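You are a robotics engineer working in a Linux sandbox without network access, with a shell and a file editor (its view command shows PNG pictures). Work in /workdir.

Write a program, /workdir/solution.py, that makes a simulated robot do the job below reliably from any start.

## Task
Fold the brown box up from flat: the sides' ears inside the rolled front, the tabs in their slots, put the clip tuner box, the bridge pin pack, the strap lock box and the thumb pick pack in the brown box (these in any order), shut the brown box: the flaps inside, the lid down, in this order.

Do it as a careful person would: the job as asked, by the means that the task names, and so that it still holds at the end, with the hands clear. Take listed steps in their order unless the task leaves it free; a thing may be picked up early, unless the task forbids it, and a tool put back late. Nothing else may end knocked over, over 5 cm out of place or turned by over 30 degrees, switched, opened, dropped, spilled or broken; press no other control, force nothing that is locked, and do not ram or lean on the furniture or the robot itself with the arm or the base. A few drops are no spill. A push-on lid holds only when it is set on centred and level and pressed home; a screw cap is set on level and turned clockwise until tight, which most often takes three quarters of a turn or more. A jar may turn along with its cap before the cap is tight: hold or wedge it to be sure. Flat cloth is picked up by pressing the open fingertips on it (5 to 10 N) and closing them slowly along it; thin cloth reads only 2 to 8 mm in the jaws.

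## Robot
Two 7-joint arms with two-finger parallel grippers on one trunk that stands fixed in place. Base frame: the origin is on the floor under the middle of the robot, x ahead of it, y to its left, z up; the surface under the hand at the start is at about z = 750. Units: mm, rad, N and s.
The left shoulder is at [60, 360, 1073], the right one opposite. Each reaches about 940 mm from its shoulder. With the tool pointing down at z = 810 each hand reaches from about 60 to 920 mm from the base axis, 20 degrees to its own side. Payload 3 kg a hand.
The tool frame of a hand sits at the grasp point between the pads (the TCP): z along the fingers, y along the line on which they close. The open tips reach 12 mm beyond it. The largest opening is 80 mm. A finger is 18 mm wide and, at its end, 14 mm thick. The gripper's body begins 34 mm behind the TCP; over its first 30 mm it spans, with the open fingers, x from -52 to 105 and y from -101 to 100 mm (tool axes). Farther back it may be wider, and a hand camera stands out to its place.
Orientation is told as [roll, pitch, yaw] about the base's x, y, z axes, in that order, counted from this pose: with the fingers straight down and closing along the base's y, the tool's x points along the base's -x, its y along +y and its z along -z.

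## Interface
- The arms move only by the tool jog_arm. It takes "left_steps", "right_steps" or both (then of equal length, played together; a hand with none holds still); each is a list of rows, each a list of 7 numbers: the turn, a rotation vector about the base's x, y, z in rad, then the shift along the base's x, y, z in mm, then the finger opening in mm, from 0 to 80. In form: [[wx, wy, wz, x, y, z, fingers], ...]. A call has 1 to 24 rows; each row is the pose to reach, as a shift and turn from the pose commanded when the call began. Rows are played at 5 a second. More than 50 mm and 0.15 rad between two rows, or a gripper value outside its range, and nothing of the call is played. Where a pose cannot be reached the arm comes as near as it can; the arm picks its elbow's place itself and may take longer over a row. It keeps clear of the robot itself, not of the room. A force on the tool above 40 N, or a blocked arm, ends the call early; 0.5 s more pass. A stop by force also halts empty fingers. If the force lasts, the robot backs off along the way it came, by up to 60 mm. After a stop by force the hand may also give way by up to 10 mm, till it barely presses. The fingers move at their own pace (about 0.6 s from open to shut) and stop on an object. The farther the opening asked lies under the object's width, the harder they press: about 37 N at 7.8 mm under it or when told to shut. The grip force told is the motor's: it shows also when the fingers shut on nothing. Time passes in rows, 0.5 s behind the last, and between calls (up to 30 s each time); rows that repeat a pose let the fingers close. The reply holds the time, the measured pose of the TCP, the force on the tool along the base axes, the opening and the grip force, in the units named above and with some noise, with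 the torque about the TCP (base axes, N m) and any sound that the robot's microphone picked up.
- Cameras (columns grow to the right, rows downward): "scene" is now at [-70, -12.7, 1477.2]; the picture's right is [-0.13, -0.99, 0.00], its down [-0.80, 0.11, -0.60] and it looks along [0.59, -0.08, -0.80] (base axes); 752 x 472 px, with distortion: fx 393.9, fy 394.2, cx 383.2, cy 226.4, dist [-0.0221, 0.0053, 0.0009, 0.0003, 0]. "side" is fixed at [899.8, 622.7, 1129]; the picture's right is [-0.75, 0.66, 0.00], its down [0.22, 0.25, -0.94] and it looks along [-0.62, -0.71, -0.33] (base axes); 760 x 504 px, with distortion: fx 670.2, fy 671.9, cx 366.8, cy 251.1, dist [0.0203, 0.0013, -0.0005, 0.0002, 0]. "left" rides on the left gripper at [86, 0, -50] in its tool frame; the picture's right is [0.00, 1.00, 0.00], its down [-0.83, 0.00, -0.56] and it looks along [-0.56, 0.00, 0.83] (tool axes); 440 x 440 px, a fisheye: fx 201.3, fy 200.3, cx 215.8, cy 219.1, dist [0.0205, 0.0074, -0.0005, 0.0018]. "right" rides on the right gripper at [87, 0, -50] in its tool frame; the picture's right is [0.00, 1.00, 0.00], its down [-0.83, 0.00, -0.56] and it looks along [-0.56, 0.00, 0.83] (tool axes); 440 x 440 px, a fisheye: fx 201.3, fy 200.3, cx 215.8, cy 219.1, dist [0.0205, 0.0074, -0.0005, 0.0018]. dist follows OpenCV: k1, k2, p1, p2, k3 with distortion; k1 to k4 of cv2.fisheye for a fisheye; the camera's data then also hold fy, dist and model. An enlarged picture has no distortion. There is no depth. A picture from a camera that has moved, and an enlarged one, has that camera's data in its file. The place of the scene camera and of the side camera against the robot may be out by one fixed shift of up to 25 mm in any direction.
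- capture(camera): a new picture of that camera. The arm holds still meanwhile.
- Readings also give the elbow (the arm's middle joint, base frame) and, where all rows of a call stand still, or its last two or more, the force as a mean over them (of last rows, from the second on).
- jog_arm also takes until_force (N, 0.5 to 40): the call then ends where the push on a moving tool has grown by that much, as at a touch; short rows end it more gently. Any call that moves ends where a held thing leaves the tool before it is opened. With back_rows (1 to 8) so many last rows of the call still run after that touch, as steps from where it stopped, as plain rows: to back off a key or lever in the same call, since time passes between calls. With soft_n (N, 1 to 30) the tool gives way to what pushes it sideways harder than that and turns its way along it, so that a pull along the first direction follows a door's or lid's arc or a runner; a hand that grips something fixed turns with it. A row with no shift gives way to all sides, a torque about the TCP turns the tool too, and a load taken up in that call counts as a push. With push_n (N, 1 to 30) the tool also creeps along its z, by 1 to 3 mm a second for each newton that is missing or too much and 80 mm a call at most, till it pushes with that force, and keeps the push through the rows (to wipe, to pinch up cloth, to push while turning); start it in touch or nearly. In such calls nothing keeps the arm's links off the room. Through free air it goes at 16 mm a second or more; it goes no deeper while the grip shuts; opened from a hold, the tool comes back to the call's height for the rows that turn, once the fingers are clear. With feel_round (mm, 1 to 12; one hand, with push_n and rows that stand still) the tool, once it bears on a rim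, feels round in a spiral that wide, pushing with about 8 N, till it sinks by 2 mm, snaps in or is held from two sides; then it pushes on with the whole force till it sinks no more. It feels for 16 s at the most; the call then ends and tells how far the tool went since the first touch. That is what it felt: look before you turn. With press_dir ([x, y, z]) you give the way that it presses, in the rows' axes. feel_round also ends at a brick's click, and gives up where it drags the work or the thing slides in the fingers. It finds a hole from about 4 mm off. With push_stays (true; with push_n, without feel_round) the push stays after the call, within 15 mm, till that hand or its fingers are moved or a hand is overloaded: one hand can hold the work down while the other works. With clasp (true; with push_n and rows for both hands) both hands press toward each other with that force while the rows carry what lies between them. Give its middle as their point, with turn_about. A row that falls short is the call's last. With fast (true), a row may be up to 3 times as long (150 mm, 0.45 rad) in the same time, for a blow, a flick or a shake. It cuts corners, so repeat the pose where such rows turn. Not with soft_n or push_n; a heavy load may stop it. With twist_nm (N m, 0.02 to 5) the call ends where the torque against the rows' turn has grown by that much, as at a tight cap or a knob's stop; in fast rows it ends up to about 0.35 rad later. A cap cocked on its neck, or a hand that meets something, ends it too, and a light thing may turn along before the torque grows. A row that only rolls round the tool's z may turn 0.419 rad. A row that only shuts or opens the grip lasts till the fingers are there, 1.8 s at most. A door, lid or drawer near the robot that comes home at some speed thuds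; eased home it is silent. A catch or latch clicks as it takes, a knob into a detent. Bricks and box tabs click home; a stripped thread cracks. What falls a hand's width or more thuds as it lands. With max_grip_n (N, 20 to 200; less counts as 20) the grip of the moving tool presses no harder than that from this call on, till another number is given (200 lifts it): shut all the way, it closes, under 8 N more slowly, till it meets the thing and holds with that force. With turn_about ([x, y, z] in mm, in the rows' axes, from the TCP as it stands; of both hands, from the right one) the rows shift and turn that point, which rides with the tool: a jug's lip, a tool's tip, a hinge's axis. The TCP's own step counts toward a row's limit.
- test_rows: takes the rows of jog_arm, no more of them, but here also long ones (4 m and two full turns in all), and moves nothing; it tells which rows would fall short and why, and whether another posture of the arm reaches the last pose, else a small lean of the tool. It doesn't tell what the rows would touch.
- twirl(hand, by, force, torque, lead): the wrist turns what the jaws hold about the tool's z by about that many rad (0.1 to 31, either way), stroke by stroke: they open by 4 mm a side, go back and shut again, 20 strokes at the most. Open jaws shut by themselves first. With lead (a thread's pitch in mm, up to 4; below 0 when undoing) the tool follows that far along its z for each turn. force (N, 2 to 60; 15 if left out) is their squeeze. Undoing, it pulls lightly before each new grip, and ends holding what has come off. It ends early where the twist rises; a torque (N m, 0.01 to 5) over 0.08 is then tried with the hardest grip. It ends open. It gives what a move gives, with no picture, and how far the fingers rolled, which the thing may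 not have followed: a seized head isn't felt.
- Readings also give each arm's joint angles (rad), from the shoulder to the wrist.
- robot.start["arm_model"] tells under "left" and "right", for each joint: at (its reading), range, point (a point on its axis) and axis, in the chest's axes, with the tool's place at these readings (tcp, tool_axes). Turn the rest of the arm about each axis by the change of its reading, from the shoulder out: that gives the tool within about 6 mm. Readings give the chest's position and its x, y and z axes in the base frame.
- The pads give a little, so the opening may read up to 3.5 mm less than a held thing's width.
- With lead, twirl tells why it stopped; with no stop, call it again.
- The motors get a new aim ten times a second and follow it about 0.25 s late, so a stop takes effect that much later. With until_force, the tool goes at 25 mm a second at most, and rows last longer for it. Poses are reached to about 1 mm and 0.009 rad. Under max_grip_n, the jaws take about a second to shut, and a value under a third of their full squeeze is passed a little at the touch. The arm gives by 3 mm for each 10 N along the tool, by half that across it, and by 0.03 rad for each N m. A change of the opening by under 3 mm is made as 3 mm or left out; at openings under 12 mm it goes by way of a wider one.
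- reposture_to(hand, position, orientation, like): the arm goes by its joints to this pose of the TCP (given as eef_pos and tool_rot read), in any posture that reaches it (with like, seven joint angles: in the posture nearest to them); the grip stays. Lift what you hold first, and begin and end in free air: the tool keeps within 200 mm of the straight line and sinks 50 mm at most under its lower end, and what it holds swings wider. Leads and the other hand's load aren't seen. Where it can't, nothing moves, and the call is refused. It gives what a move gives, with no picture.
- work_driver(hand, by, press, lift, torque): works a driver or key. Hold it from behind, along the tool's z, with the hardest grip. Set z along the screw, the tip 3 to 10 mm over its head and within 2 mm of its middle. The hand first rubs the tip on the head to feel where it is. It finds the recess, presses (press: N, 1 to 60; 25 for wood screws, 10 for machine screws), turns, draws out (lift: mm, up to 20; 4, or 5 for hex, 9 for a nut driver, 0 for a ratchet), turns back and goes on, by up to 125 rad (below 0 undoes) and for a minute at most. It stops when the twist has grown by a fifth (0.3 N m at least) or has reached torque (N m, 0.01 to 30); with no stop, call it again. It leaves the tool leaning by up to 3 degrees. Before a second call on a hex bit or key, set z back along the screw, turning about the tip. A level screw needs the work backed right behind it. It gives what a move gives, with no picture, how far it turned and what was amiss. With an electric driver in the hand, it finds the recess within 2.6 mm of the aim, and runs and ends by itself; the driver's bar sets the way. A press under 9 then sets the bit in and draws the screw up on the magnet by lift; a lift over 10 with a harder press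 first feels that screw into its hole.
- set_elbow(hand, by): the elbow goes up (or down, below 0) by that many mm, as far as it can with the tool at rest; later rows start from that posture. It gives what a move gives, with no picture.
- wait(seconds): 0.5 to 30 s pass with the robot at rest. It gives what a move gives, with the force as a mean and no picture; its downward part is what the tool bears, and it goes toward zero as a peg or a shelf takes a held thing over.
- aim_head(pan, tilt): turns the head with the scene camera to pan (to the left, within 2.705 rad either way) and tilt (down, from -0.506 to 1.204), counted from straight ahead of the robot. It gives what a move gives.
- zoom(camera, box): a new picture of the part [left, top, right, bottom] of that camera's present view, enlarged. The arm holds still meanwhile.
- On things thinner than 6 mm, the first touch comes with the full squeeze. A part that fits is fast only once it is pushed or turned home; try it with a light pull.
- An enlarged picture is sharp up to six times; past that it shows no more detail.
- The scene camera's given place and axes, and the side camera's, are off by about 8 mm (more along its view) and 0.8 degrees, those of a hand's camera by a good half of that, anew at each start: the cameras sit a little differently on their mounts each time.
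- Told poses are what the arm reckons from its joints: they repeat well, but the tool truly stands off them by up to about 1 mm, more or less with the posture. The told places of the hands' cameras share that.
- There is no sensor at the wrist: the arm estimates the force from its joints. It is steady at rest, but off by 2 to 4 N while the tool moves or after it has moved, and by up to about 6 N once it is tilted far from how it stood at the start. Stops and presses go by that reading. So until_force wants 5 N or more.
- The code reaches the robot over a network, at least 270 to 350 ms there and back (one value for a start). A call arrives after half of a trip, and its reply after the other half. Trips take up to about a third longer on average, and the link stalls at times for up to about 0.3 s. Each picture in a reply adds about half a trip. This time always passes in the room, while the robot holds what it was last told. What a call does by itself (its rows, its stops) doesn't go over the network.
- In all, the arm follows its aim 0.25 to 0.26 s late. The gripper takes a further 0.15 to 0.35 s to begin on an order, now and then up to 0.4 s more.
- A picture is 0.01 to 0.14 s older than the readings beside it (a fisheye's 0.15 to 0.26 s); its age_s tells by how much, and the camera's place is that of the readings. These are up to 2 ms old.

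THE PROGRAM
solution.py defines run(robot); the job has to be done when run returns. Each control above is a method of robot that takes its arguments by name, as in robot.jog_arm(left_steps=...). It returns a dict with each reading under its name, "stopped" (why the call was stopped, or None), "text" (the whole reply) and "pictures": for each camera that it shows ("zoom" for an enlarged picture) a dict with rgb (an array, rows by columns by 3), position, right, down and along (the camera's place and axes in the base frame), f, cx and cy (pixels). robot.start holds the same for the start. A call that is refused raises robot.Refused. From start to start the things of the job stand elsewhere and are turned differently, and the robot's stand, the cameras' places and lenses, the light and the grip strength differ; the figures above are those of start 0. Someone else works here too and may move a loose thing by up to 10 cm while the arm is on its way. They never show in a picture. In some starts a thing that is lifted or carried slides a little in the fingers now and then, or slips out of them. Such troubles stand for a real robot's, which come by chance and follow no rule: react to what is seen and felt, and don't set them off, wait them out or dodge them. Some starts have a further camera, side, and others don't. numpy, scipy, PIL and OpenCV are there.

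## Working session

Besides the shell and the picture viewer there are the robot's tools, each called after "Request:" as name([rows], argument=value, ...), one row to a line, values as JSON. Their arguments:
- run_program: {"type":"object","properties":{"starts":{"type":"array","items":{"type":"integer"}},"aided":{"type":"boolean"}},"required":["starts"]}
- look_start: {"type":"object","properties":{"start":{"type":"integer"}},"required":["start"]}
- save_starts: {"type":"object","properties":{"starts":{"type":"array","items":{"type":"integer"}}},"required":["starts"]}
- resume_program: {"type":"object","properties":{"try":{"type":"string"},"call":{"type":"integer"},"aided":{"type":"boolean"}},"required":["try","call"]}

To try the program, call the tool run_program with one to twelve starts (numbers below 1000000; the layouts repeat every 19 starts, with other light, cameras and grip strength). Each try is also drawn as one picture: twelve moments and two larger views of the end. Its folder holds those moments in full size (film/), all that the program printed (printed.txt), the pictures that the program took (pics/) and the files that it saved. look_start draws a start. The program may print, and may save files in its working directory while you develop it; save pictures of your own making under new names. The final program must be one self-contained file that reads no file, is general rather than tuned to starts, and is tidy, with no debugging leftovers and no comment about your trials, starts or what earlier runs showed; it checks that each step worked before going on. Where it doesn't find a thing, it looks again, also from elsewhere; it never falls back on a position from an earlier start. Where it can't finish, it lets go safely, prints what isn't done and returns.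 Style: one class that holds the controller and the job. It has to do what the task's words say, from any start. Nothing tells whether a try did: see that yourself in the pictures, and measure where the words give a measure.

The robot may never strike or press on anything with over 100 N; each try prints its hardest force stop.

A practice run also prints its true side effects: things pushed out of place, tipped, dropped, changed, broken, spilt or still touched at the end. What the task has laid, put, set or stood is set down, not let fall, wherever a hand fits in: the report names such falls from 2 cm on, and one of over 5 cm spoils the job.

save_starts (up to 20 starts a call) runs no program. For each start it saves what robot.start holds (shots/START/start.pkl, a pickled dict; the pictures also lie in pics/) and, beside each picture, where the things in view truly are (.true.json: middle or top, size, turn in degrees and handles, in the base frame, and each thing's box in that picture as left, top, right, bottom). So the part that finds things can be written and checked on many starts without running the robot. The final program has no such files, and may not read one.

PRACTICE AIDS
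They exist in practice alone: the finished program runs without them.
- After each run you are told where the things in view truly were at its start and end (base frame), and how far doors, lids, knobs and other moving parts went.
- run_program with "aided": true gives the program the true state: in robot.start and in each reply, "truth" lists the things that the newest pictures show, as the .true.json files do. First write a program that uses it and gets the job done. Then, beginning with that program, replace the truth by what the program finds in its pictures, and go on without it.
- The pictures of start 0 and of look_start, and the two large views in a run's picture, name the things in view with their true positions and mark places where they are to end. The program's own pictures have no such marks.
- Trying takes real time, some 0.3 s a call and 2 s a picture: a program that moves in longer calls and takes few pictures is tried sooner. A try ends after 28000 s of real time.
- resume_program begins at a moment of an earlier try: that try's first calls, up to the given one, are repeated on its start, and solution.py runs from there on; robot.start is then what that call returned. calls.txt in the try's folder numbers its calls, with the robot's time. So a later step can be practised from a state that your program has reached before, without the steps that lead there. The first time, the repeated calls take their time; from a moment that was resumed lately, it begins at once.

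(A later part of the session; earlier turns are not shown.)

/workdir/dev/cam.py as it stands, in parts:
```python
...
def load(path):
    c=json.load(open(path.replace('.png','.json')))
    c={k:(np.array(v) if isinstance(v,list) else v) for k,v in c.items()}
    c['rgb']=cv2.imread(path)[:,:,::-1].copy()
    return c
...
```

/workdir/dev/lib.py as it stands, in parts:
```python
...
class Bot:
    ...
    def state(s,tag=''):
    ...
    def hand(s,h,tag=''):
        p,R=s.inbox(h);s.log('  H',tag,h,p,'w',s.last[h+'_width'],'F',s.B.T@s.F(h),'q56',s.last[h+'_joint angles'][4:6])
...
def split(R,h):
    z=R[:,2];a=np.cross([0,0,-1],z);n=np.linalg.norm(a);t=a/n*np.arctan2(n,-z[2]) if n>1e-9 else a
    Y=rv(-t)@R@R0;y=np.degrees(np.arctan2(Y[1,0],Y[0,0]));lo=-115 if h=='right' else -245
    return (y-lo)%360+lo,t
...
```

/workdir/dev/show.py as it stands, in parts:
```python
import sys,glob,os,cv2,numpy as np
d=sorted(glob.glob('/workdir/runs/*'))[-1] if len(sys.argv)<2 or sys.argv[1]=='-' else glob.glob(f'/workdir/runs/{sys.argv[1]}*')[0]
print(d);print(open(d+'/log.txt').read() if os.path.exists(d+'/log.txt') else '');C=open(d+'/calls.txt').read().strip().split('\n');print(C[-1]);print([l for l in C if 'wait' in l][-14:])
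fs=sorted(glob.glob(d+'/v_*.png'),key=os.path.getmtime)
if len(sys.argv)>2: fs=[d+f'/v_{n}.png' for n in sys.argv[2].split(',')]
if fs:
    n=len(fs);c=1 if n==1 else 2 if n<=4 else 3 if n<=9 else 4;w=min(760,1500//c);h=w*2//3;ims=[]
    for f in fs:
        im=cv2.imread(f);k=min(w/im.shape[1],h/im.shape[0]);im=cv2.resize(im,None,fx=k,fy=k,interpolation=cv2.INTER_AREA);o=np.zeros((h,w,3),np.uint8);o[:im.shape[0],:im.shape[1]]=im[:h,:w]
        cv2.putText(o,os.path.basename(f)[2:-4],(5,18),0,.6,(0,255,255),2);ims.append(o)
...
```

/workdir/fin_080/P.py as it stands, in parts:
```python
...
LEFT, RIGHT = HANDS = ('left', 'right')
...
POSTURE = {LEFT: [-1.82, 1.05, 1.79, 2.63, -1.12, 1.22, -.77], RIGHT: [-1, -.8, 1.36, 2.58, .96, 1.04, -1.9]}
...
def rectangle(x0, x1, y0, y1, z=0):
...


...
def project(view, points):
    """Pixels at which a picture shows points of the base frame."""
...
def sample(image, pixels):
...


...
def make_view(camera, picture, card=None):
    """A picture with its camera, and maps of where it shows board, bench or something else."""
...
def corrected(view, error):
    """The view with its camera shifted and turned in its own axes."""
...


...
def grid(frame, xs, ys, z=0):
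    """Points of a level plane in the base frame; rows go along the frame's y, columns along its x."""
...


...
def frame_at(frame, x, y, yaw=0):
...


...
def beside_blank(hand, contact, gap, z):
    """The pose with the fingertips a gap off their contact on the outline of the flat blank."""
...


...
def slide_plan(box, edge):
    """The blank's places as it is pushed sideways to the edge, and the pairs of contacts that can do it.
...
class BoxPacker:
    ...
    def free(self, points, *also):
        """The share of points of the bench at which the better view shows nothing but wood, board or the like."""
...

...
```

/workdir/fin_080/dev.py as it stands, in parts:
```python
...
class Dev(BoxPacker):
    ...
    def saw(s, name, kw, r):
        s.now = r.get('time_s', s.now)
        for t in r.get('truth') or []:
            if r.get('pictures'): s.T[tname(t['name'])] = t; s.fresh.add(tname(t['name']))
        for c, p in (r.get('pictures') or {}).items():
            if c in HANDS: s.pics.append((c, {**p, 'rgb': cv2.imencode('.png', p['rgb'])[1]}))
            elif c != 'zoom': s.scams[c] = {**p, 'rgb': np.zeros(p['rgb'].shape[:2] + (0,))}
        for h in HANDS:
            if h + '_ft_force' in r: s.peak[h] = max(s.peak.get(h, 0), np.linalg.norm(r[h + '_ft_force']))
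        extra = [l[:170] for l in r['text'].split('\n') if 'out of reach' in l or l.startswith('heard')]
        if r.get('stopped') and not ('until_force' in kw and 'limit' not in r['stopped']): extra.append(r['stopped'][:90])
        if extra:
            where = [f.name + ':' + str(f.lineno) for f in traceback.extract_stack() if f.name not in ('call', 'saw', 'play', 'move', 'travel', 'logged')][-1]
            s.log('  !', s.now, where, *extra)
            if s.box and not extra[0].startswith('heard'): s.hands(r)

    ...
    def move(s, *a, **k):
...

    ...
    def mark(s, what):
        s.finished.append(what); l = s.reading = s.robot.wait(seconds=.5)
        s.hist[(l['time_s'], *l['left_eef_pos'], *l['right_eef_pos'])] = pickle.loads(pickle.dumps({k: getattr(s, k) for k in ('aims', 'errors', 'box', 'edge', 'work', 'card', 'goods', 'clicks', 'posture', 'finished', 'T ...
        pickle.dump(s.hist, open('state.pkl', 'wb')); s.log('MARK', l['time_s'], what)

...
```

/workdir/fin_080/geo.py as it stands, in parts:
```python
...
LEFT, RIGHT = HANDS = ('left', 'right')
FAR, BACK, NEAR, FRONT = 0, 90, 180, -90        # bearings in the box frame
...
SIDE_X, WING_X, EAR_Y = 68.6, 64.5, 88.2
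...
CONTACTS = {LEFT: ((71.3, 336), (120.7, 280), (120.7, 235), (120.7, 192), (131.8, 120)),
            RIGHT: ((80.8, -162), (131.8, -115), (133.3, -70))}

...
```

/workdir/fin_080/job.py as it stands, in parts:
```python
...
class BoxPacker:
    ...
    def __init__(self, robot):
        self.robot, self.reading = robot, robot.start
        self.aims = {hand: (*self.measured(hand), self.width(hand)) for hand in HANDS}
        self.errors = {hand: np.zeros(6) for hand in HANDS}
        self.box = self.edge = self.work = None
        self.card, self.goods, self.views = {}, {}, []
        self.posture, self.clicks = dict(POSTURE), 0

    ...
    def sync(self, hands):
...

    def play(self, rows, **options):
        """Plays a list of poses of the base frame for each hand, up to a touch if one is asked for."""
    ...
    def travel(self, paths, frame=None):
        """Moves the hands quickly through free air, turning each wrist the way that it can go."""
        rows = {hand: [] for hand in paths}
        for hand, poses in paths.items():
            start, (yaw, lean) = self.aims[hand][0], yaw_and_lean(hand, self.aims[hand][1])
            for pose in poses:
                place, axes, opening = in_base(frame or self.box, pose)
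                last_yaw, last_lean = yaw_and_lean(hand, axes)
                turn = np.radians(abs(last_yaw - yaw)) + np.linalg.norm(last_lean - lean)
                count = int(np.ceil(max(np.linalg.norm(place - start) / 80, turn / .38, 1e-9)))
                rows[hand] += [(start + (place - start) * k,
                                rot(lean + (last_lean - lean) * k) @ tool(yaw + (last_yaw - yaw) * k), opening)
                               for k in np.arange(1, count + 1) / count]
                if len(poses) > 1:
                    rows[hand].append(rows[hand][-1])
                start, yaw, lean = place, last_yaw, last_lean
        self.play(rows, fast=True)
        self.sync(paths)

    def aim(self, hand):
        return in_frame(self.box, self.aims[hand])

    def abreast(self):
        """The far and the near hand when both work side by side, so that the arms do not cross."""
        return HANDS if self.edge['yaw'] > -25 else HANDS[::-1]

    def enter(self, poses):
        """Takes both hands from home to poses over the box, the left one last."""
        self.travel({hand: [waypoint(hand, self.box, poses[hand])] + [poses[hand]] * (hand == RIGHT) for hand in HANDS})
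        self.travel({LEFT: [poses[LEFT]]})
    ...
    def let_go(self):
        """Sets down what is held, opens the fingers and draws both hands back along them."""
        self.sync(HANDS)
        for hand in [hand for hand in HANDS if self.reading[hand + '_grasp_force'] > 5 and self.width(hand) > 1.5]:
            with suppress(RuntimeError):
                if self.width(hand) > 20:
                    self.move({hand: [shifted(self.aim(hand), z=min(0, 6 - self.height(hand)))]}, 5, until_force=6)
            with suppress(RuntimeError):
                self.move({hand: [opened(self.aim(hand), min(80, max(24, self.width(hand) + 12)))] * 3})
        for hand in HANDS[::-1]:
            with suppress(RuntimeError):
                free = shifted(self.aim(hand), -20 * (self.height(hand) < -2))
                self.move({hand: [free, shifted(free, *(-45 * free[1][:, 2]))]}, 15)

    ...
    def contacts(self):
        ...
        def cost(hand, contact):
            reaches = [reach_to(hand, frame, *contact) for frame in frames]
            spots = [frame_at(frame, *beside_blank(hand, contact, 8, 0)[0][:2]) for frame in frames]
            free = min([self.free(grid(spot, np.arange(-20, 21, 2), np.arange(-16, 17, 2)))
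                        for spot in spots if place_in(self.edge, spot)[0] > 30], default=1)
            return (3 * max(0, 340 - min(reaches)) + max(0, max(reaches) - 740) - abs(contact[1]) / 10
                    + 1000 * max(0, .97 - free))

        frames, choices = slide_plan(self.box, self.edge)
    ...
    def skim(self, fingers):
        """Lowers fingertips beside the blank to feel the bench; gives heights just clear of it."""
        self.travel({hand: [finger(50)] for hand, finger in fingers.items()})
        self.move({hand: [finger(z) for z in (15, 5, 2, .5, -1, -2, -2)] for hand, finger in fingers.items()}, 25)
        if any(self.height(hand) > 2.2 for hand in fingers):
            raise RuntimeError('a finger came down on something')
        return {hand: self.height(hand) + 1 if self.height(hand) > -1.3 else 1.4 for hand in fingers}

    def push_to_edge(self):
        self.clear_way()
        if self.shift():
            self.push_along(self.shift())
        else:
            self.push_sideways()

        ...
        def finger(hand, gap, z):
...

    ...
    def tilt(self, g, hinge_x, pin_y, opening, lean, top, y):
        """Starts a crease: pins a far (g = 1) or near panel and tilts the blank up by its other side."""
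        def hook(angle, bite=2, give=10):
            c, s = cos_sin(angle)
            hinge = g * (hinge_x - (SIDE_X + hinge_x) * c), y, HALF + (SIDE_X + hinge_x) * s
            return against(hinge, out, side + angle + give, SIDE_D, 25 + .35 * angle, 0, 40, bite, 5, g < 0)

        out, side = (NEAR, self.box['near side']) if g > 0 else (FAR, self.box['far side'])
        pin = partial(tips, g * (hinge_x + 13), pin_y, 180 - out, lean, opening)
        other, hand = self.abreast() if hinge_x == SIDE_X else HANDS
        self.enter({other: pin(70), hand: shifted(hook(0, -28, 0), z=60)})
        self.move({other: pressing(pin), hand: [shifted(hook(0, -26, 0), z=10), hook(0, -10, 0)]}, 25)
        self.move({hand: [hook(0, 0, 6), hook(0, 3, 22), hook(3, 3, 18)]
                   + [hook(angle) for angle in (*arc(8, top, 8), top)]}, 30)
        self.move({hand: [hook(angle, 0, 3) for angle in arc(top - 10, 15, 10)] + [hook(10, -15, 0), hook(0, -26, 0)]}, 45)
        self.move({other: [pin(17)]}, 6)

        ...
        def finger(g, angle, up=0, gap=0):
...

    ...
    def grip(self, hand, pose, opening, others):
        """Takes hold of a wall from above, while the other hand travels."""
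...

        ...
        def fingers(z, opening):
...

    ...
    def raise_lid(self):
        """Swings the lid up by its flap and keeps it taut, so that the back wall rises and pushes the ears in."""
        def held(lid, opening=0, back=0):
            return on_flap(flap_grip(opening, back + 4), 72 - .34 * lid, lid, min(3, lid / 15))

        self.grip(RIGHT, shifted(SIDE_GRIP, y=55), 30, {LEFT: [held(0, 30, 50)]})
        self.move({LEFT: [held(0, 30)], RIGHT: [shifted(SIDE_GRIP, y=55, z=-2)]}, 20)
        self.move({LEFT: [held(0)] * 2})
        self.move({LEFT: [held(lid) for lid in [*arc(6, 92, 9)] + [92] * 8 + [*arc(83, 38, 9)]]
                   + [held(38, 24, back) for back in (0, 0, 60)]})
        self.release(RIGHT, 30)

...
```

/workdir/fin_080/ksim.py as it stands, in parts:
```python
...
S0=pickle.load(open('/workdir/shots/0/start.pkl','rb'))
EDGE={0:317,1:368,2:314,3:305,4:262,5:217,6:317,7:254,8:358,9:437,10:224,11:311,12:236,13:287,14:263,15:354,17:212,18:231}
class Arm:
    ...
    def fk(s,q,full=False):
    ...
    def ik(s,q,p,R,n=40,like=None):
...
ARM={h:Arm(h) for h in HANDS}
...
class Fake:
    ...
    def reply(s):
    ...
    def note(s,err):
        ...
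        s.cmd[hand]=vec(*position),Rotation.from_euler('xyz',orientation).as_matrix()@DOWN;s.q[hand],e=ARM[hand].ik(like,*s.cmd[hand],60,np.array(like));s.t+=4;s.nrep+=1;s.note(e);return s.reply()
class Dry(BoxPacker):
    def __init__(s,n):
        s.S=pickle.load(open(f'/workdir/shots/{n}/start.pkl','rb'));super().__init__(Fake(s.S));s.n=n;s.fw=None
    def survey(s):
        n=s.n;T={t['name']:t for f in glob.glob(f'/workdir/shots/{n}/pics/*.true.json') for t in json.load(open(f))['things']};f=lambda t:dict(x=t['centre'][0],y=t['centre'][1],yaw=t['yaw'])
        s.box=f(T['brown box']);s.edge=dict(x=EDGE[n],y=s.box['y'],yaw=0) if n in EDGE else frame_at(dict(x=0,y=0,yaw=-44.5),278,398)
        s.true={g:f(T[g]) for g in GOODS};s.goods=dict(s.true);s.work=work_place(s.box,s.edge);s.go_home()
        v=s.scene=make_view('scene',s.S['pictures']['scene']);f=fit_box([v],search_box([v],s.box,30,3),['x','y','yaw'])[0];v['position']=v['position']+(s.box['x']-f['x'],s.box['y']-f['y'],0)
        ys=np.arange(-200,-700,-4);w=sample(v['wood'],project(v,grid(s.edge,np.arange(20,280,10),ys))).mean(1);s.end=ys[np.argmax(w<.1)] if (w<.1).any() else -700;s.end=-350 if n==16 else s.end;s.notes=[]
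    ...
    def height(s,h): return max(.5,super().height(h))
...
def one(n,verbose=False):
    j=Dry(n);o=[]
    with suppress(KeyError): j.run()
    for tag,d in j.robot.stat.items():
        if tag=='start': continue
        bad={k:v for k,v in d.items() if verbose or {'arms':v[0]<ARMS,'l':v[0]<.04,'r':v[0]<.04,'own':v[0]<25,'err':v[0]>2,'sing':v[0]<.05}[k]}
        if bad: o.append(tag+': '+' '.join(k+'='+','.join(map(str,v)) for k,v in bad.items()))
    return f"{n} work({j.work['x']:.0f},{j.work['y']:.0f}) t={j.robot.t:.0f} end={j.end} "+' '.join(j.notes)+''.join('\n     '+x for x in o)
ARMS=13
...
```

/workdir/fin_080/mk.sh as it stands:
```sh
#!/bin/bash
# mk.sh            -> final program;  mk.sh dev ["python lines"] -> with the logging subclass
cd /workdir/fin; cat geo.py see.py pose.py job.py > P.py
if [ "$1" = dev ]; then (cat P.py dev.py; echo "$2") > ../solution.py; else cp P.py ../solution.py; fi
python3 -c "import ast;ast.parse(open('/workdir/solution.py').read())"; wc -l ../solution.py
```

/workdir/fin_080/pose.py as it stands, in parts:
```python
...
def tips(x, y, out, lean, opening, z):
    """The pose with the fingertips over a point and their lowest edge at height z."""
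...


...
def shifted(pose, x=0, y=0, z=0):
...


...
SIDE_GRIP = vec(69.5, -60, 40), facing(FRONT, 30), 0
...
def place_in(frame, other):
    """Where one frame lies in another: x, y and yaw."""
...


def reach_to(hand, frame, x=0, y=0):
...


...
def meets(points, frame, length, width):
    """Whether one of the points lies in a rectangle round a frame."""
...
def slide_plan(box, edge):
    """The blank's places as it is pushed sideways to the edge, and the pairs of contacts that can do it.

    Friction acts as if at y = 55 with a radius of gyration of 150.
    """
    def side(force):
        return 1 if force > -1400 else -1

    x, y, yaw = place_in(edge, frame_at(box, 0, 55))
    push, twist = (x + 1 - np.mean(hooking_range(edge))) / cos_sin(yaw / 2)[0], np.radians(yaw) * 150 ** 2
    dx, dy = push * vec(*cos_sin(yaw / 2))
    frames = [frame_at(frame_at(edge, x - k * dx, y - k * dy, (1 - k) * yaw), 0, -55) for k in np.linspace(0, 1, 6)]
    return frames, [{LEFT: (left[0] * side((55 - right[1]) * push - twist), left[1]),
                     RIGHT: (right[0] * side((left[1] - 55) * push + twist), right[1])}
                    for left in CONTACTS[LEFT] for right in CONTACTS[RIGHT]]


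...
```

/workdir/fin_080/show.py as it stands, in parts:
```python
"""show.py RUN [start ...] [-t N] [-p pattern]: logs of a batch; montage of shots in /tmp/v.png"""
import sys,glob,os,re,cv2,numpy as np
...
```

```bash
cd /workdir/fin && python3 show.py 080 7 | cut -c1-330 | sed -n 1,40p; python3 show.py 080 4 -g '!|^     l' | cut -c1-260
```

```text
== 080_start7
 21.0 at(115,-31,13.0) err(0.5,0.8,-0.4) q0.95 F3,2
  edge 265.5 -0.4 work(425,-34) 4
MARK #11 survey
  park tpp from(194,303,-40) to(237,335,-13) lean0
  spot tpp True 130 0.83 at(196,304,52) err(3.0,0.6,2.5) 
 69.1 at(115,-31,13.0) moved(-0,-0,-0.0) err(0.3,0.7,-0.5) q0.94 F3,2
  park ctb from(-106,-233,17) to(-46,-266,-3) lean12
  spot ctb True 130 0.89 at(-106,-234,107) err(-1.2,-0.0,0.0) 
 101.3 at(115,-31,13.0) moved(0,-0,0.0) err(0.5,0.6,-0.4) q0.93 F4,3
  contacts (-131.8, 120) (80.8, -162)
  ! 112.6 skim:994 stopped in row 7 (right hand): the force on the tool passed its limit at 40 N (the reading
     l[-140  120   12] w0.0 F[-2  2  1] q[ 0.3  0.4  0.5  2.7 -1.2  0.2  0.6] r[  90 -162   12] w9.9 F[ 2  0 -1] q[-1.7 -0.8  2.2  2.3  1.2  0.7 -2.2]
  TROUBLE stopped in row 7 (right hand): the force on the tool passed its limit at 40 N (t
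     l[-140  120   12] w0.0 F[-2  2  1] q[ 0.3  0.4  0.5  2.7 -1.2  0.2  0.6] r[  90 -162   12] w9.9 F[ 2  0 -1] q[-1.7 -0.8  2.2  2.3  1.2  0.7 -2.2]
  shot 1 trouble fr=-0 to=-0 in=0 ba=-0 li=0 fs=-0 ffe=-0 ns=-0 nw=0 nbe=0 [-0. -1.  1.] 0.0
 126.4 at(115,-31,13.0) moved(0,0,-0.0) err(0.5,0.8,-0.5) q0.95 F3,3
  contacts (-131.8, 120) (80.8, -162)
 149.5 at(91,-35,0.4) moved(1,-1,0.4) err(0.3,0.5,-0.0) q0.94 F3,6 #58 bring the blank to the
 172.9 at(93,-35,0.6) moved(2,-1,0.1) err(0.4,0.7,0.1) ns=39 q0.97 F26,5 #68 near side 44
 192.5 at(159,-33,1.7) moved(-1,2,1.2) err(0.5,0.6,0.3) q0.98 F3,4 #77 push the blank back
 219.1 at(161,-34,2.0) moved(2,-1,0.3) err(0.3,0.8,-0.5) fs=16 q0.91 F21,6 #89 far side 16
 243.0 at(160,-34,2.1) moved(-1,1,0.1) err(0.5,0.4,-0.4) fs=48 q0.98 F5,20 #100 far side 50
 270.5 at(164,-36,2.8) moved(4,-2,0.7) err(0.1,0.5,0.3) fw=17/17 q0.96 F23,6 #112 far wing 18
  ! 282.6 tilt:1064 stopped in row 1 (left hand): the arm was blocked (arm near the robot's body); the command
     l[-82 225  74] w60.0 F[0 2 0] q[-1.   0.1  1.4  2.9 -0.7  0.2  1.1] r[134  61  75] w0.0 F[3 1 0] q[-1.8 -1.2  2.1  1.4  1.1  1.6  0. ]
  TROUBLE stopped in row 1 (left hand): the arm was blocked (arm near the robot's body); t
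     l[-82 225  74] w60.0 F[0 2 0] q[-1.   0.1  1.4  2.9 -0.7  0.2  1.1] r[134  61  75] w0.0 F[3 1 0] q[-1.8 -1.2  2.1  1.4  1.1  1.6  0. ]
  shot 2 trouble ba=1 li=-1 fl=0 fs=48 fbe=1 nw=0 nbe=1 [-0. -0.  1.] 0.0
 292.6 at(164,-36,2.6) moved(0,-0,-0.1) err(0.2,0.4,0.2) nw=5 q0.95 F2,4
  ! 302.3 tilt:1064 stopped in row 1 (left hand): the arm was blocked (arm near the robot's body); the command
     l[-82 225  75] w60.0 F[-2 -2 -1] q[-1.   0.1  1.4  2.9 -0.7  0.2  1.1] r[134  61  74] w0.0 F[ 2  0 -1] q[-1.8 -1.2  2.1  1.4  1.1  1.6  0.1]
  TROUBLE stopped in row 1 (left hand): the arm was blocked (arm near the robot's body); t
     l[-82 225  75] w60.0 F[-2 -2 -1] q[-1.   0.1  1.4  2.9 -0.7  0.2  1.1] r[134  61  74] w0.0 F[ 2  0 -1] q[-1.8 -1.2  2.1  1.4  1.1  1.6  0.1]
  shot 3 trouble ba=1 li=-1 fl=0 fs=48 fbe=1 nw=0 nbe=1 [-0. -0.  1.] 0.0
 312.3 at(164,-36,2.7) moved(-0,-0,0.0) err(0.1,0.4,0.2) nw=5 q0.94 F3,3
 339.9 at(163,-35,2.8) moved(-1,0,0.1) err(0.0,0.7,-0.7) nw=22 q0.96 F29,7 #146 near wing 18
 385.5 at(166,-34,3.6) moved(3,1,0.8) err(0.4,0.9,0.1) fw=88/88 nw=86 q0.91 F24,18 #163 near wing and
 424.4 at(168,-34,4.1) moved(2,-1,0.6) err(0.5,0.5,-0.3) fs=81 ns=80 q0.85 F21,23 #180 near side and
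 453.4 at(168,-35,4.2) moved(0,-0,0.0) err(0.6,0.3,-0.3) ffe=84/80 nfe=83/83 q0.86 F20,3 #190 near front ea
== 080_start4
  ! 194.6 tilt:1065 right hand out of reach, approached as far as the arm can: row 10 (row 10: the arm would meet the robot's body; short by 14.0 mm and 0.035 rad)
     l[87 29 19] w79.9 F[-1  4 19] q[-0.3  1.4  1.2  1.7 -1.2  1.2 -1.8] r[-46  61 111] w0.0 F[-8  0  1] q[-0.4 -1.7  1.9  2.6  1.8  0.8  0.2]
     l[87 29 19] w79.9 F[-1  4 19] q[-0.3  1.4  1.2  1.7 -1.2  1.2 -1.8] r[-46  61 111] w0.0 F[-8  0  1] q[-0.4 -1.7  1.9  2.6  1.8  0.8  0.2]
  ! 202.9 go_home:763 right hand out of reach, approached as far as the arm can: row 1 (row 1: the arm would meet the robot's body; short by 28.0 mm and 0.175 rad)
     l[107 237 142] w79.7 F[ 1 -2 -2] q[-1.   1.1  1.5  2.3 -1.2  1.2 -1.6] r[-62  35 150] w0.0 F[-1  0  1] q[-0.4 -1.7  1.7  2.7  1.7  1.1  0.1]
  ! 463.9 latch:1183 stopped in row 6 (right hand): the held thing left the tool; the commanded pose is now the
     l[ 69 133 117] w29.5 F[-2 -1  0] q[-0.8  1.1  1.3  2.3 -1.2  0.7 -0.3] r[  1 -71  25] w27.4 F[-1  1  1] q[-1.4 -0.8  2.1  2.5  1.4  0.7 -0.4]
  ! 482.0 latch:1191 heard: click, click
```

```bash
cd /workdir/fin; grep -h '  edge' ../runs/0[678]*/log.txt /dev/null -H | sed 's/.*runs\///; s/\/log.txt://' | awk '{print $1,$3,$4,$5}' | sed 's/.*start//' | sort -n | uniq | tr '\n' ';'; cat > /tmp/a.py <<'E'
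import sys;sys.path.insert(0,'/workdir/fin')
from P import *
import pickle
L=pickle.load(open('/workdir/runs/080_start12/looks.pkl','rb'));H=pickle.load(open('/workdir/runs/080_start12/state.pkl','rb'));S=list(H.values())[0]
l=L[1];V=[corrected(make_view(c,{**p,'rgb':cv2.imdecode(p['rgb'],1)},l['card'][c]),l['errors'][c]) for c,p in l['pics']]
box=l['box'];edge=S['edge'];fr,ch=slide_plan(box,edge)
class J(BoxPacker):
    def __init__(s): s.views=V
j=J()
xs=np.arange(-200,260,.7);ys=np.arange(-330,200,.7)
ims=[]
for v in V:
    px=project(v,grid(box,xs,ys));im=sample(v['rgb'],px);m=(sample(v['wood']+v['card'],px).clip(0,1)*255)[...,None].repeat(3,2)
    for c in {c[RIGHT] for c in ch}:
        p=beside_blank(RIGHT,c,8,0)[0];a=((p[0]-20+200)/.7,(p[1]-16+330)/.7);b=((p[0]+20+200)/.7,(p[1]+16+330)/.7)
        for i in(im,m): cv2.rectangle(i,tuple(map(int,a)),tuple(map(int,b)),(0,255,0),1)
    ims.append(np.hstack([im,m]))
for c in {c[RIGHT] for c in ch}: print(c,[round(float(j.free(grid(frame_at(f,*beside_blank(RIGHT,c,8,0)[0][:2]),np.arange(-20,21,2),np.arange(-16,17,2)))),2) for f in fr])
cv2.imwrite('/tmp/v.png',ims[1][::-1,:,::-1])
E
python3 /tmp/a.py
```

```text
0 317.0 0.2 work(465,-114);0 317.1 0.1 work(430,-163);1 365.9 -0.1 work(471,-79);1 368.6 0.1 work(474,-79);2 314.2 -0.0 work(465,-61);2 314.3 -0.0 work(465,-61);2 314.4 -0.0 work(465,-61);4 266.6 -0.0 work(427,-78);5 215.8 -0.4 work(376,-42);5 215.8 -0.4 work(376,-43);6 314.7 0.1 work(465,-31);6 314.7 0.2 work(464,-31);6 315.8 0.2 work(464,-31);6 316.5 0.3 work(430,-30);7 265.5 -0.4 work(425,-34);9 467.1 -0.1 work(567,-49);10 217.8 0.3 work(383,-51);10 217.9 0.3 work(378,-51);10 217.9 0.4 work(378,-51);10 218.0 0.3 work(378,-51);12 265.9 -0.2 work(426,-74);13 316.9 -0.5 work(462,8);14 265.1 -0.1 work(425,-76);16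 270.4 -44.5 work(485,-35);16 270.9 -44.5 work(485,-36);17 216.0 -0.1 work(376,-43);17 216.0 -0.1 work(381,-42);17 216.1 -0.1 work(376,-43);17 217.2 0.1 work(377,-42);18 266.5 -0.3 work(426,-84);35 270.3 -44.5 work(484,-36);(80.8, -162) [0.35, 0.92, 1.0, 1.0, 1.0, 1.0]
(131.8, -115) [0.93, 0.5, 0.5, 0.91, 1.0, 1.0]
(133.3, -70) [0.69, 0.92, 0.99, 1.0, 1.0, 1.0][ WARN:0@2.932] global loadsave.cpp:1063 imwrite_ Unsupported depth image for selected encoder is fallbacked to CV_8U.
```

View /tmp/v.png

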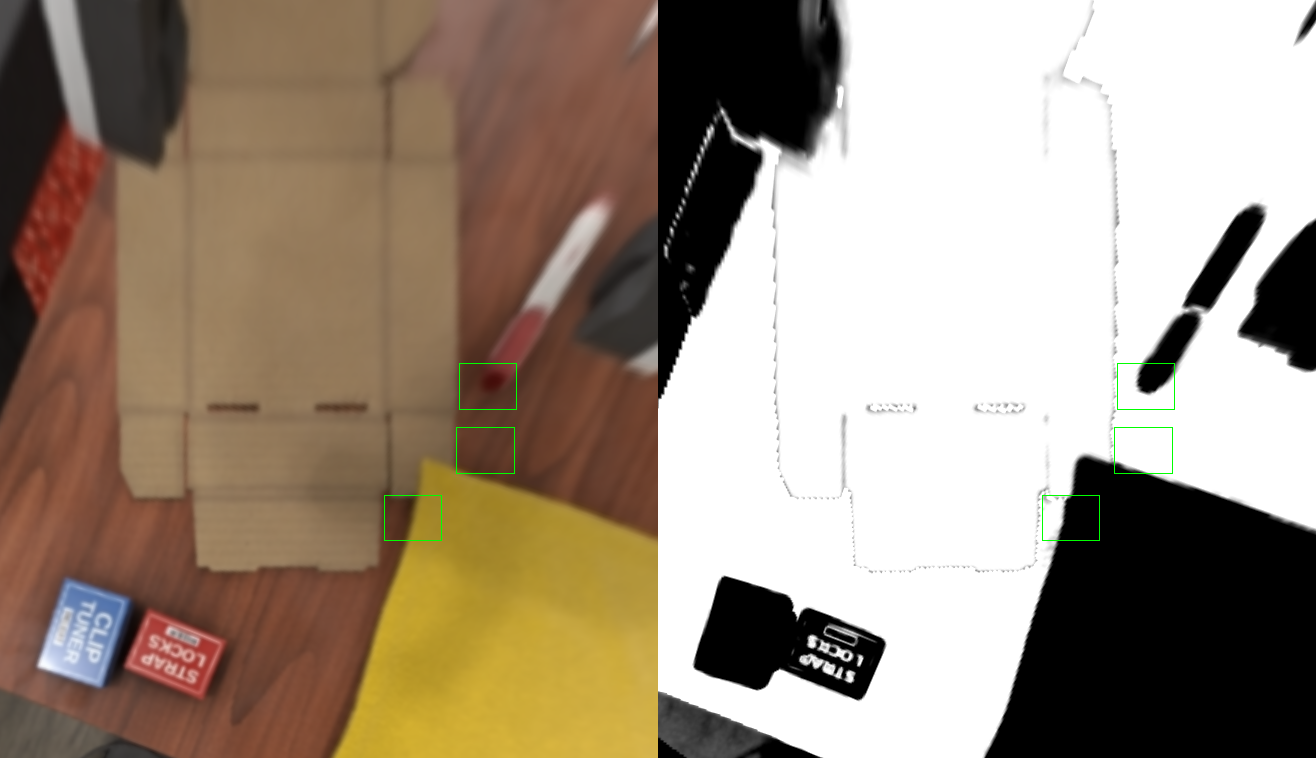

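```bash
cd /workdir; python3 - <<'E'
import json,glob
N={}
for f in glob.glob('shots/*/pics/*.true.json'):
    for t in json.load(open(f))['things']:
        if not t['name'].startswith('brown box '): N.setdefault(t['name'],[]).append((f.split('/')[1],t))
for k,v in N.items(): print(k,len(v),{a:b for a,b in v[0][1].items() if a not in('name','box')})
E
cat runs/080_start12/printed.txt | cut -c1-300 | head; ls shots | sort -n | tr '\n' ' '
```

```text
brown box 76 {'centre': [463.0, -100.0, 751.0], 'size': [138.0, 183.0, 3.0], 'yaw': 7.0, 'tilt': 0, 'foot_top_z': [750.0, 753.0]}
clip tuner box 76 {'centre': [407.0, -337.0, 759.0], 'size': [62.0, 45.0, 18.0], 'yaw': 97.0, 'tilt': 0, 'foot_top_z': [750.0, 768.0]}
bridge pin pack 76 {'centre': [366.0, 343.0, 758.0], 'size': [55.0, 36.0, 16.0], 'yaw': -100.0, 'tilt': 0, 'foot_top_z': [750.0, 766.0]}
strap lock box 76 {'centre': [547.0, -382.0, 759.0], 'size': [56.0, 42.0, 18.0], 'yaw': -87.0, 'tilt': 0, 'foot_top_z': [750.0, 768.0]}
thumb pick pack 76 {'centre': [468.0, 337.0, 758.0], 'size': [50.0, 40.0, 17.0], 'yaw': -64.0, 'tilt': 0, 'foot_top_z': [750.0, 767.0]}
cross screwdriver 64 {'centre': [645.0, 220.0, 765.0], 'size': [204.0, 34.0, 31.0], 'yaw': -97.0, 'tilt': 0, 'foot_top_z': [750.0, 781.0], 'handles': [[652.0, 276.0, 765.0]]}
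microfibre cloth 36 {'centre': [737.0, -302.0, 753.0], 'corners': [[864.0, -409.0, 753.0], [843.0, -171.0, 753.0], [602.0, -190.0, 753.0], [623.0, -428.0, 754.0]], 'top_z': 755.0, 'own_corners': [[602.0, -190.0, 753.0], [623.0, -428.0, 754.0], [864.0, -409.0, 753.0], [843.0, -171.0, 753.0]], 'lies_open': 1.0}
marker pen 4 {'centre': [535.0, 40.0, 759.0], 'size': [135.0, 20.0, 18.0], 'yaw': -99.0, 'tilt': 0, 'foot_top_z': [750.0, 768.0]}
felt oiling block 12 {'centre': [612.0, 80.0, 763.0], 'size': [60.0, 40.0, 26.0], 'yaw': 18.0, 'tilt': 0, 'foot_top_z': [750.0, 776.0]}
largest hex key 36 {'centre': [626.0, 331.0, 765.0], 'handles': [[636.0, 286.0, 765.0]], 'moves': 'turns', 'axis': [-0.98, -0.21, 0.0], 'pivot': [618.0, 368.0, 765.0], 'now': -0.0, 'shut_open': [0.0, 180.0]}
second hex key 36 {'centre': [632.0, 336.0, 765.0], 'handles': [[642.0, 294.0, 765.0]], 'moves': 'turns', 'axis': [-0.98, -0.21, 0.0], 'pivot': [625.0, 370.0, 765.0], 'now': -0.0, 'shut_open': [0.0, 180.0]}
third hex key 24 {'centre': [637.0, 342.0, 765.0], 'handles': [[646.0, 301.0, 765.0]], 'moves': 'turns', 'axis': [-0.98, -0.21, 0.0], 'pivot': [631.0, 371.0, 765.0], 'now': -0.0, 'shut_open': [0.0, 180.0]}
smallest hex key 16 {'centre': [641.0, 348.0, 765.0], 'handles': [[650.0, 308.0, 765.0]], 'moves': 'turns', 'axis': [-0.98, -0.21, 0.0], 'pivot': [636.0, 372.0, 765.0], 'now': -0.0, 'shut_open': [0.0, 180.0]}
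folding hex key set 16 {'centre': [685.0, 180.0, 761.0], 'size': [105.0, 36.0, 22.0], 'yaw': -78.0, 'tilt': 0, 'foot_top_z': [750.0, 772.0]}
felt polishing block 24 {'centre': [680.0, 20.0, 763.0], 'size': [60.0, 40.0, 26.0], 'yaw': -18.0, 'tilt': 0, 'foot_top_z': [750.0, 776.0]}
pencil 4 {'centre': [740.0, 375.0, 754.0], 'size': [172.0, 8.0, 8.0], 'yaw': -40.0, 'tilt': 0, 'foot_top_z': [750.0, 758.0]}
Trouble while trying to bring the blank to the bench's edge: stopped in row 4 (right hand): the force on the tool passed its limit at 40 N (the readings are from after the stop); the commanded pose is now the measured one
Trouble while trying to bring the blank to the bench's edge: stopped in row 8 (right hand): the force on the tool passed its limit at 43 N (the readings are from after the stop); the commanded pose is now the measured one
Trouble while trying to bring the blank to the bench's edge: stopped in row 7 (right hand): the force on the tool passed its limit at 42 N (the readings are from after the stop); the commanded pose is now the measured one
Trouble while trying to bring the blank to the bench's edge: stopped in row 4 (right hand): the force on the tool passed its limit at 40 N (the readings are from after the stop); the commanded pose is now the measured one
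Trouble while trying to bring the blank to the bench's edge: stopped in row 7 (right hand): the force on the tool passed its limit at 42 N (the readings are from after the stop); the commanded pose is now the measured one
Trouble while trying to bring the blank to the bench's edge: stopped in row 5 (right hand): the force on the tool passed its limit at 50 N (the readings are from after the stop); the commanded pose is now the measured one
Not done: folding the box up, packing the goods, shutting the box (could not bring the blank to the bench's edge).
0 1 2 3 4 5 6 7 8 9 10 11 12 13 14 15 16 17 18 
```

```bash
cd /workdir/fin; python3 - <<'E'
import re
def sub(f,a,b):
    s=open(f).read();assert s.count(a)==1,(f,a,s.count(a));open(f,'w').write(s.replace(a,b))
sub('geo.py',"RIGHT: ((80.8, -162), (131.8, -115), (133.3, -70))}","RIGHT: ((80.8, -162), (131.8, -115), (133.3, -70), (133.3, -30), (133.3, 10))}")
sub('pose.py',"for left in CONTACTS[LEFT] for right in CONTACTS[RIGHT]]","for left in CONTACTS[LEFT] for right in CONTACTS[RIGHT] if left[1] - right[1] > 175]")
sub('job.py',"self.card, self.goods, self.views = {}, {}, []","self.card, self.goods, self.views, self.bumps = {}, {}, [], []")
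sub('job.py',"""        self.play(rows, fast=True)
        self.sync(paths)
""","""        self.play(rows, fast=True)
        self.sync(paths)
        self.ease_elbows()

    def ease_elbows(self):
        \"\"\"Lifts the right elbow if it has sunk behind the trunk, and swings the left one out if that arm is cramped.\"\"\"
        x, _, z = self.reading['right_elbow']
        if x < 0 and z < 1200:
            self.reading = self.robot.set_elbow(hand=RIGHT, by=1320 - z)
        joints = self.reading['left_joint angles']
        if abs(joints[1]) < .35 and joints[3] > 2.75:
            self.reading = self.robot.set_elbow(hand=LEFT, by=-55)
""")
sub('job.py',"""        \"\"\"Sets down what is held, opens the fingers and draws both hands back along them.\"\"\"
        self.sync(HANDS)
""","""        \"\"\"Sets down what is held, opens the fingers and draws both hands back along them.\"\"\"
        with suppress(self.robot.Refused):
            self.ease_elbows()
        self.sync(HANDS)
""")
sub('job.py',"""            free = min([self.free(grid(spot, np.arange(-20, 21, 2), np.arange(-16, 17, 2)))
                        for spot in spots if place_in(self.edge, spot)[0] > 30], default=1)
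            return (3 * max(0, 340 - min(reaches)) + max(0, max(reaches) - 740) - abs(contact[1]) / 10
                    + 1000 * max(0, .97 - free))
""","""            patches = [grid(spot, np.arange(-20, 21, 2), np.arange(-16, 17, 2))
                       for spot in spots if place_in(self.edge, spot)[0] > 30]
            bare, flat = (min([self.free(patch, *also) for patch in patches], default=1) for also in ([], ['cloth']))
            return (3 * max(0, 340 - min(reaches)) + max(0, max(reaches) - 740) - abs(contact[1]) / 10
                    + 1000 * max(0, .97 - bare) + 5000 * max(0, .97 - flat)
                    + 2000 * sum(meets([bump], spots[0], 30, 30) for bump in self.bumps))
""")
sub('job.py',"""        self.travel({hand: [finger(50)] for hand, finger in fingers.items()})
        self.move({hand: [finger(z) for z in (15, 5, 2, .5, -1, -2, -2)] for hand, finger in fingers.items()}, 25)
        if any(self.height(hand) > 2.2 for hand in fingers):
            raise RuntimeError('a finger came down on something')
""","""        self.travel({hand: [finger(50)] for hand, finger in fingers.items()})
        for _ in range(2):
            self.move({hand: [finger(6)] for hand, finger in fingers.items()}, 5, until_force=8)
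            blocked = [hand for hand in fingers if hand in (self.reading['stopped'] or '')]
            if not blocked:
                self.move({hand: [finger(z) for z in (2, .5, -1, -2, -2)] for hand, finger in fingers.items()})
                blocked = [hand for hand in fingers if self.height(hand) > 2.2]
                break
        if blocked:
            self.bumps += [self.aims[hand][0] for hand in blocked]
            raise RuntimeError('a finger came down on something')
""")
sub('job.py',"""        other, hand = self.abreast() if hinge_x == SIDE_X else HANDS
""","""        other, hand = self.abreast() if hinge_x == SIDE_X else HANDS
        while y > -30 and reach_to(hand, self.box, -g * 216, y) > 780:
            y -= 5
""")
sub('job.py',"""        \"\"\"Swings the lid up by its flap and keeps it taut, so that the back wall rises and pushes the ears in.\"\"\"
""","""        \"\"\"Pushes the back ears in, then swings the lid up by its flap, kept taut so that the back wall rises with it.\"\"\"
""")
sub('job.py',"""        self.grip(RIGHT, shifted(SIDE_GRIP, y=55), 30, {LEFT: [held(0, 30, 50)]})
""","""        self.grip(RIGHT, shifted(SIDE_GRIP, y=55), 30, {LEFT: [tips(0, 118, BACK, 10, 30, 70)]})
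        self.move({LEFT: [tips(0, y, BACK, 10, 30, z) for y, z in ((118, 25), (91, 25), (91, 25), (108, 70))]}, 15)
        self.travel({LEFT: [held(0, 30, 50)]})
""")
sub('ksim.py',"EDGE={0:317,1:368,2:314,3:305,4:262,5:217,6:317,7:254,8:358,9:437,10:224,11:311,12:236,13:287,14:263,15:354,17:212,18:231}","EDGE={0:317,1:367,2:315,3:316,4:266,5:216,6:316,7:266,8:366,9:467,10:217,11:316,12:266,13:316,14:266,15:366,17:216,18:266}")
sub('ksim.py',"class Dry(BoxPacker):","""    def set_elbow(s,hand,by):
        A=ARM[hand];q=s.q[hand];z=A.fk(q,True)[1][2]+by
        for _ in range(200):
            n=np.linalg.svd(A.fk(q)[2])[2][-1];e=lambda q:abs(A.fk(q,True)[1][2]-z)
            c=min((A.ik(q+k*n,*s.cmd[hand])[0] for k in(.03,-.03)),key=e)
            if e(c)>=e(q): break
            q=c
        s.q[hand]=q;s.t+=2;s.elb=getattr(s,'elb',[])+[hand[0]+':'+s.tag];s.note(0);return s.reply()
class Dry(BoxPacker):""")
sub('ksim.py',"+' '.join(j.notes)+","+' '.join(j.notes+getattr(j.robot,'elb',[]))+")
sub('dev.py',"        if r.get('stopped') and not","        if name == 'set_elbow': extra.append(f\"elbow {kw['hand']} {kw['by']:.0f} -> {r[kw['hand'] + '_elbow']}\")\n        if r.get('stopped') and not")
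sub('dev.py',"'travel', 'logged')","'travel', 'logged', 'ease_elbows')")
sub('dev.py',"'clicks', 'posture',","'clicks', 'bumps', 'posture',")
E
./mk.sh dev; OMP_NUM_THREADS=1 timeout 560 python3 ksim.py 4 7 9 12 14 18 5 10 17 16 2>&1 | cut -c1-250
```

```text
1588 ../solution.py
4 work(426,-79) t=706 end=-384 thumb(154,428)>(150,450)L0 bridg(48,409)>(130,530)L20 C336,-162++ clip (84,-269)>(120,-290)L8 r:near side44 r:push blank bac r:far side16 r:far side50 r:far wing18 l:near wing18 r:near wing and 88 r:near side and 82
     near side44: sing=-0.22,r,hook_nea1071
     far side16: sing=-0.15,r,tilt1088
     far side50: sing=0.02,r,fold1112
     far wing18: sing=-0.13,r,tilt1088
     near front ear84: sing=-0.28,r,fold_ear1143
     near back ear 85: arms=12,fold_ear1143
7 work(426,-35) t=668 end=-368 thumb(236,340)>(270,380)L0 clip (63,-251)>(120,-270)L12 C120,-162-+ bridg(65,420)>(120,450)L16 r:near side44 r:push blank bac r:far side16 r:far side50 r:far wing18 r:near wing and 88 r:near side and 82
     near side44: sing=-0.22,r,hook_nea1071
     far side16: sing=-0.05,r,tilt1088
     far wing18: sing=-0.03,r,tilt1088
     near wing and 88: r=-0.11,3,ease_elb745
9 work(567,-49) t=580 end=-416 C336,-162++ r:near side44 r:push blank bac r:far side16 r:far wing18 r:near wing and 88 r:near side and 82
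     near side44: sing=-0.23,r,hook_nea1070
     far side16: sing=-0.11,r,tilt1088
     far wing18: sing=-0.12,r,tilt1088
     near wing and 88: r=-0.11,3,ease_elb745
12 work(426,-74) t=660 end=-344 strap(177,-266)>(180,-270)L0 C192,10-+ clip (100,-267)>(130,-270)L4 r:near side44 r:push blank bac r:far side16 r:far side50 r:far wing18 l:near wing18 r:near wing and 88 r:near side and 82
     bring blank to: arms=-8,skim1012
     near side44: sing=-0.22,r,hook_nea1071
     far side16: sing=-0.14,r,tilt1088
     far side50: sing=0.02,r,fold1112
     far wing18: sing=-0.12,r,tilt1088
     near wing and 88: r=0.01,3,go_home773
     near front ear84: sing=-0.31,r,fold_ear1143
     near back ear 85: arms=12,fold_ear1143
14 work(426,-77) t=674 end=-348 bridg(142,401)>(140,490)L0 thumb(222,367)>(270,470)L0 C120,-162-+ r:near side44 r:push blank bac r:far side16 r:far side50 r:far wing18 l:near wing18 r:near wing and 88 r:near side and 82
     near side44: sing=-0.22,r,hook_nea1071
     far side16: sing=-0.15,r,tilt1088
     far side50: sing=0.02,r,fold1112
     far wing18: sing=-0.12,r,tilt1088
     near wing and 88: r=0.03,3,go_home773
     near front ear84: sing=-0.27,r,fold_ear1143
     near back ear 85: arms=12,fold_ear1143
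18 work(426,-75) t=701 end=-332 thumb(243,455)>(270,540)L0 clip (78,-257)>(100,-270)L4 bridg(89,480)>(130,570)L4 C336,-162++ r:near side44 r:push blank bac r:far side16 r:far side50 r:far wing18 l:near wing18 r:near wing and 88 r:near side and 82
     near side44: sing=-0.22,r,hook_nea1071
     far side16: sing=-0.14,r,tilt1088
     far side50: sing=0.02,r,fold1112
     far wing18: sing=-0.12,r,tilt1088
     near wing and 88: r=0.01,3,go_home773
     near front ear84: sing=-0.26,r,fold_ear1143
     near back ear 85: arms=12,fold_ear1143
5 work(376,-43) t=672 end=-360 strap(193,-277)>(190,-300)L0 clip (101,-301)>(260,-310)L20 C280,10+- bridg(74,458)>(150,480)L24 r:near side44 r:push blank bac r:far side16 r:far side50 r:far wing18 l:near wing18 r:near wing and 88 r:near side and 82 l
     near side44: sing=-0.16,r,hook_nea1071
     far side16: sing=-0.05,r,tilt1088
     far wing18: sing=-0.03,r,tilt1088
     near wing18: l=0.03,4,enter760
     near wing and 88: r=-0.07,3,ease_elb745
10 work(377,-50) t=681 end=-340 thumb(203,366)>(200,400)L0 strap(195,-251)>(190,-260)L0 clip (53,-241)>(250,-280)L28 C280,-162++ bridg(153,468)>(170,480)L4 r:near side44 r:push blank bac r:far side16 r:far side50 r:far wing18 l:near wing18 r:near win
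     near side44: sing=-0.16,r,hook_nea1071
     far side16: sing=-0.14,r,tilt1088
     far side50: sing=0.03,r,fold1112
     far wing18: sing=-0.11,r,tilt1088
     near front ear84: r=0.01,4,fold_ear1143
     front18: sing=-0.14,r,tilt_ove1168
17 work(376,-43) t=669 end=-368 strap(229,-312)>(230,-320)L0 clip (116,-269)>(160,-330)L8 C280,10+- bridg(79,427)>(160,440)L24 r:near side44 r:push blank bac r:far side16 r:far side50 r:far wing18 l:near wing18 r:near wing and 88 r:near side and 82 l
     near side44: sing=-0.16,r,hook_nea1071
     far side16: sing=-0.05,r,tilt1088
     far wing18: sing=-0.03,r,tilt1088
     near wing18: l=0.03,4,enter760
     near wing and 88: r=-0.07,3,ease_elb745
16 work(490,-41) t=798 end=-350 bridg(122,398)>(40,420)L-8 thumb(223,330)>(110,420)L-16 C336,10-+ clip (57,-285)>(280,-220)L0 thumb(110,420)>(70,390)L-8 r:near side44 r:push blank bac r:far wing18 r:near back ear 85 r:flap62
     near side44: r=-0.07,7,ease_elb745
     push blank bac: r=-0.01,3,ease_elb745
     far side50: arms=7,fold1113
     far wing18: r=-0.04,3,ease_elb745
     roll front in90: arms=3,roll_fro1198 r=0.0,5,go_home772 err=51,go_home773 sing=-0.56,r,go_home772
     swing lid over90: sing=-0.08,r,close_li1406
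```

```bash
cd /workdir/fin; cat > /tmp/a.py <<'E'
import sys;sys.path.insert(0,'/workdir/fin')
import ksim
from ksim import *
A=ARM[RIGHT]
def desc(q):
    q=np.array(q);p,e=A.fk(q,True);f=p[10:15].mean(0);return f"q{np.round(q,1)} elbow{np.round(e)} wrist{np.round(p[20])} tcp{np.round(A.fk(q)[0])}"
for q in([-0.4,-1.7,1.8,2.6,1.9,1.5,0.2],[-0.4,-1.7,1.9,2.6,1.8,0.8,0.2],[-0.4,-1.7,1.7,2.7,1.7,1.1,0.1],POSTURE[RIGHT]): print(desc(q))
def ease(s):
    r=s.robot;x,y,z=s.reading['right_elbow']
    if x<0 and z<1200 and (r.tag not in s.__dict__.setdefault('seen',[])): s.seen.append(r.tag);print('  ',s.n,r.tag,np.round(r.q[RIGHT],2),np.round([x,y,z]))
Dry.ease_elbows=ease
Dry.fold_ears=lambda s,f:(_ for _ in ()).throw(KeyError())
for n in(18,5,7,1): one(n)
E
OMP_NUM_THREADS=1 python3 /tmp/a.py
```

```text
q[-0.4 -1.7  1.8  2.6  1.9  1.5  0.2] elbow[-195. -165. 1014.] wrist[177. -48. 989.] tcp[274. -12. 790.]
q[-0.4 -1.7  1.9  2.6  1.8  0.8  0.2] elbow[-195. -167. 1006.] wrist[177. -58. 958.] tcp[378. -36. 859.]
q[-0.4 -1.7  1.7  2.7  1.7  1.1  0.1] elbow[-196. -163. 1022.] wrist[ 186.  -77. 1032.] tcp[366. -66. 898.]
q[-1.  -0.8  1.4  2.6  1.   1.  -1.9] elbow[  12. -136. 1306.] wrist[ 365. -204. 1151.] tcp[ 450. -223.  944.]
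   18 near side44 [-0.08 -1.29  1.96  2.75  1.64  0.76  0.42] [-245. -258. 1129.]
   18 push blank bac [-0.32 -1.15  1.73  2.63  1.47  1.04  0.25] [-192. -190. 1191.]
   18 far side16 [-0.32 -1.34  1.87  2.64  1.6   0.8   0.25] [-212. -186. 1122.]
   18 far side50 [-0.81 -1.24  1.83  2.42  1.55  0.84 -0.05] [ -93.  -84. 1156.]
   18 far wing18 [-0.34 -1.35  1.86  2.6   1.58  0.8   0.28] [-210. -182. 1120.]
   18 near wing and 88 [-0.64 -1.35  1.84  2.15  1.38  0.93  0.45] [-143. -109. 1121.]
   18 near side and 82 [-0.34 -1.26  1.76  2.78  1.63  0.9   0.04] [-202. -182. 1153.]
   5 near side44 [ 0.05 -1.22  1.97  2.78  1.55  0.72  0.59] [-251. -299. 1152.]
   5 far side16 [-0.22 -1.28  1.87  2.61  1.47  0.76  0.46] [-225. -215. 1141.]
   5 far side50 [-0.7  -1.13  1.86  2.45  1.44  0.74  0.11] [-116. -109. 1187.]
   5 far wing18 [-0.2  -1.43  1.84  2.57  1.53  0.91  0.46] [-234. -220. 1094.]
   5 near wing and 88 [-0.56 -1.41  1.81  2.1   1.38  1.01  0.58] [-166. -126. 1103.]
   5 near side and 82 [-0.15 -1.35  1.76  2.78  1.59  0.99  0.25] [-236. -232. 1126.]
   7 near side44 [-0.09 -1.27  1.97  2.75  1.63  0.74  0.42] [-243. -255. 1135.]
   7 push blank bac [-0.4  -1.12  1.77  2.52  1.41  1.01  0.32] [-177. -173. 1198.]
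   7 far side16 [-0.39 -1.32  1.86  2.53  1.52  0.78  0.33] [-199. -169. 1129.]
   7 far side50 [-0.84 -1.22  1.85  2.33  1.47  0.82  0.05] [ -84.  -80. 1161.]
   7 far wing18 [-0.4  -1.33  1.86  2.5   1.5   0.78  0.35] [-197. -165. 1127.]
   7 near wing and 88 [-0.72 -1.33  1.87  2.02  1.3   0.93  0.54] [-124.  -95. 1125.]
   7 near side and 82 [-0.39 -1.22  1.77  2.69  1.55  0.86  0.12] [-189. -171. 1165.]
   1 near side44 [-0.48 -1.26  1.96  2.62  1.71  0.68  0.08] [-180. -148. 1139.]
   1 push blank bac [-0.68 -1.11  1.77  2.49  1.43  1.    0.06] [-115. -114. 1198.]
   1 far side16 [-0.49 -1.25  1.88  2.59  1.6   0.7   0.13] [-174. -145. 1147.]
   1 far side50 [-0.95 -1.23  1.84  2.34  1.54  0.83 -0.11] [ -54.  -66. 1157.]
   1 far wing18 [-0.48 -1.32  1.87  2.56  1.61  0.77  0.16] [-180. -145. 1128.]
   1 near wing and 88 [-0.75 -1.34  1.86  2.11  1.38  0.91  0.39] [-115.  -89. 1124.]
   1 near side and 82 [-0.51 -1.23  1.77  2.72  1.63  0.87 -0.08] [-165. -140. 1162.]
```

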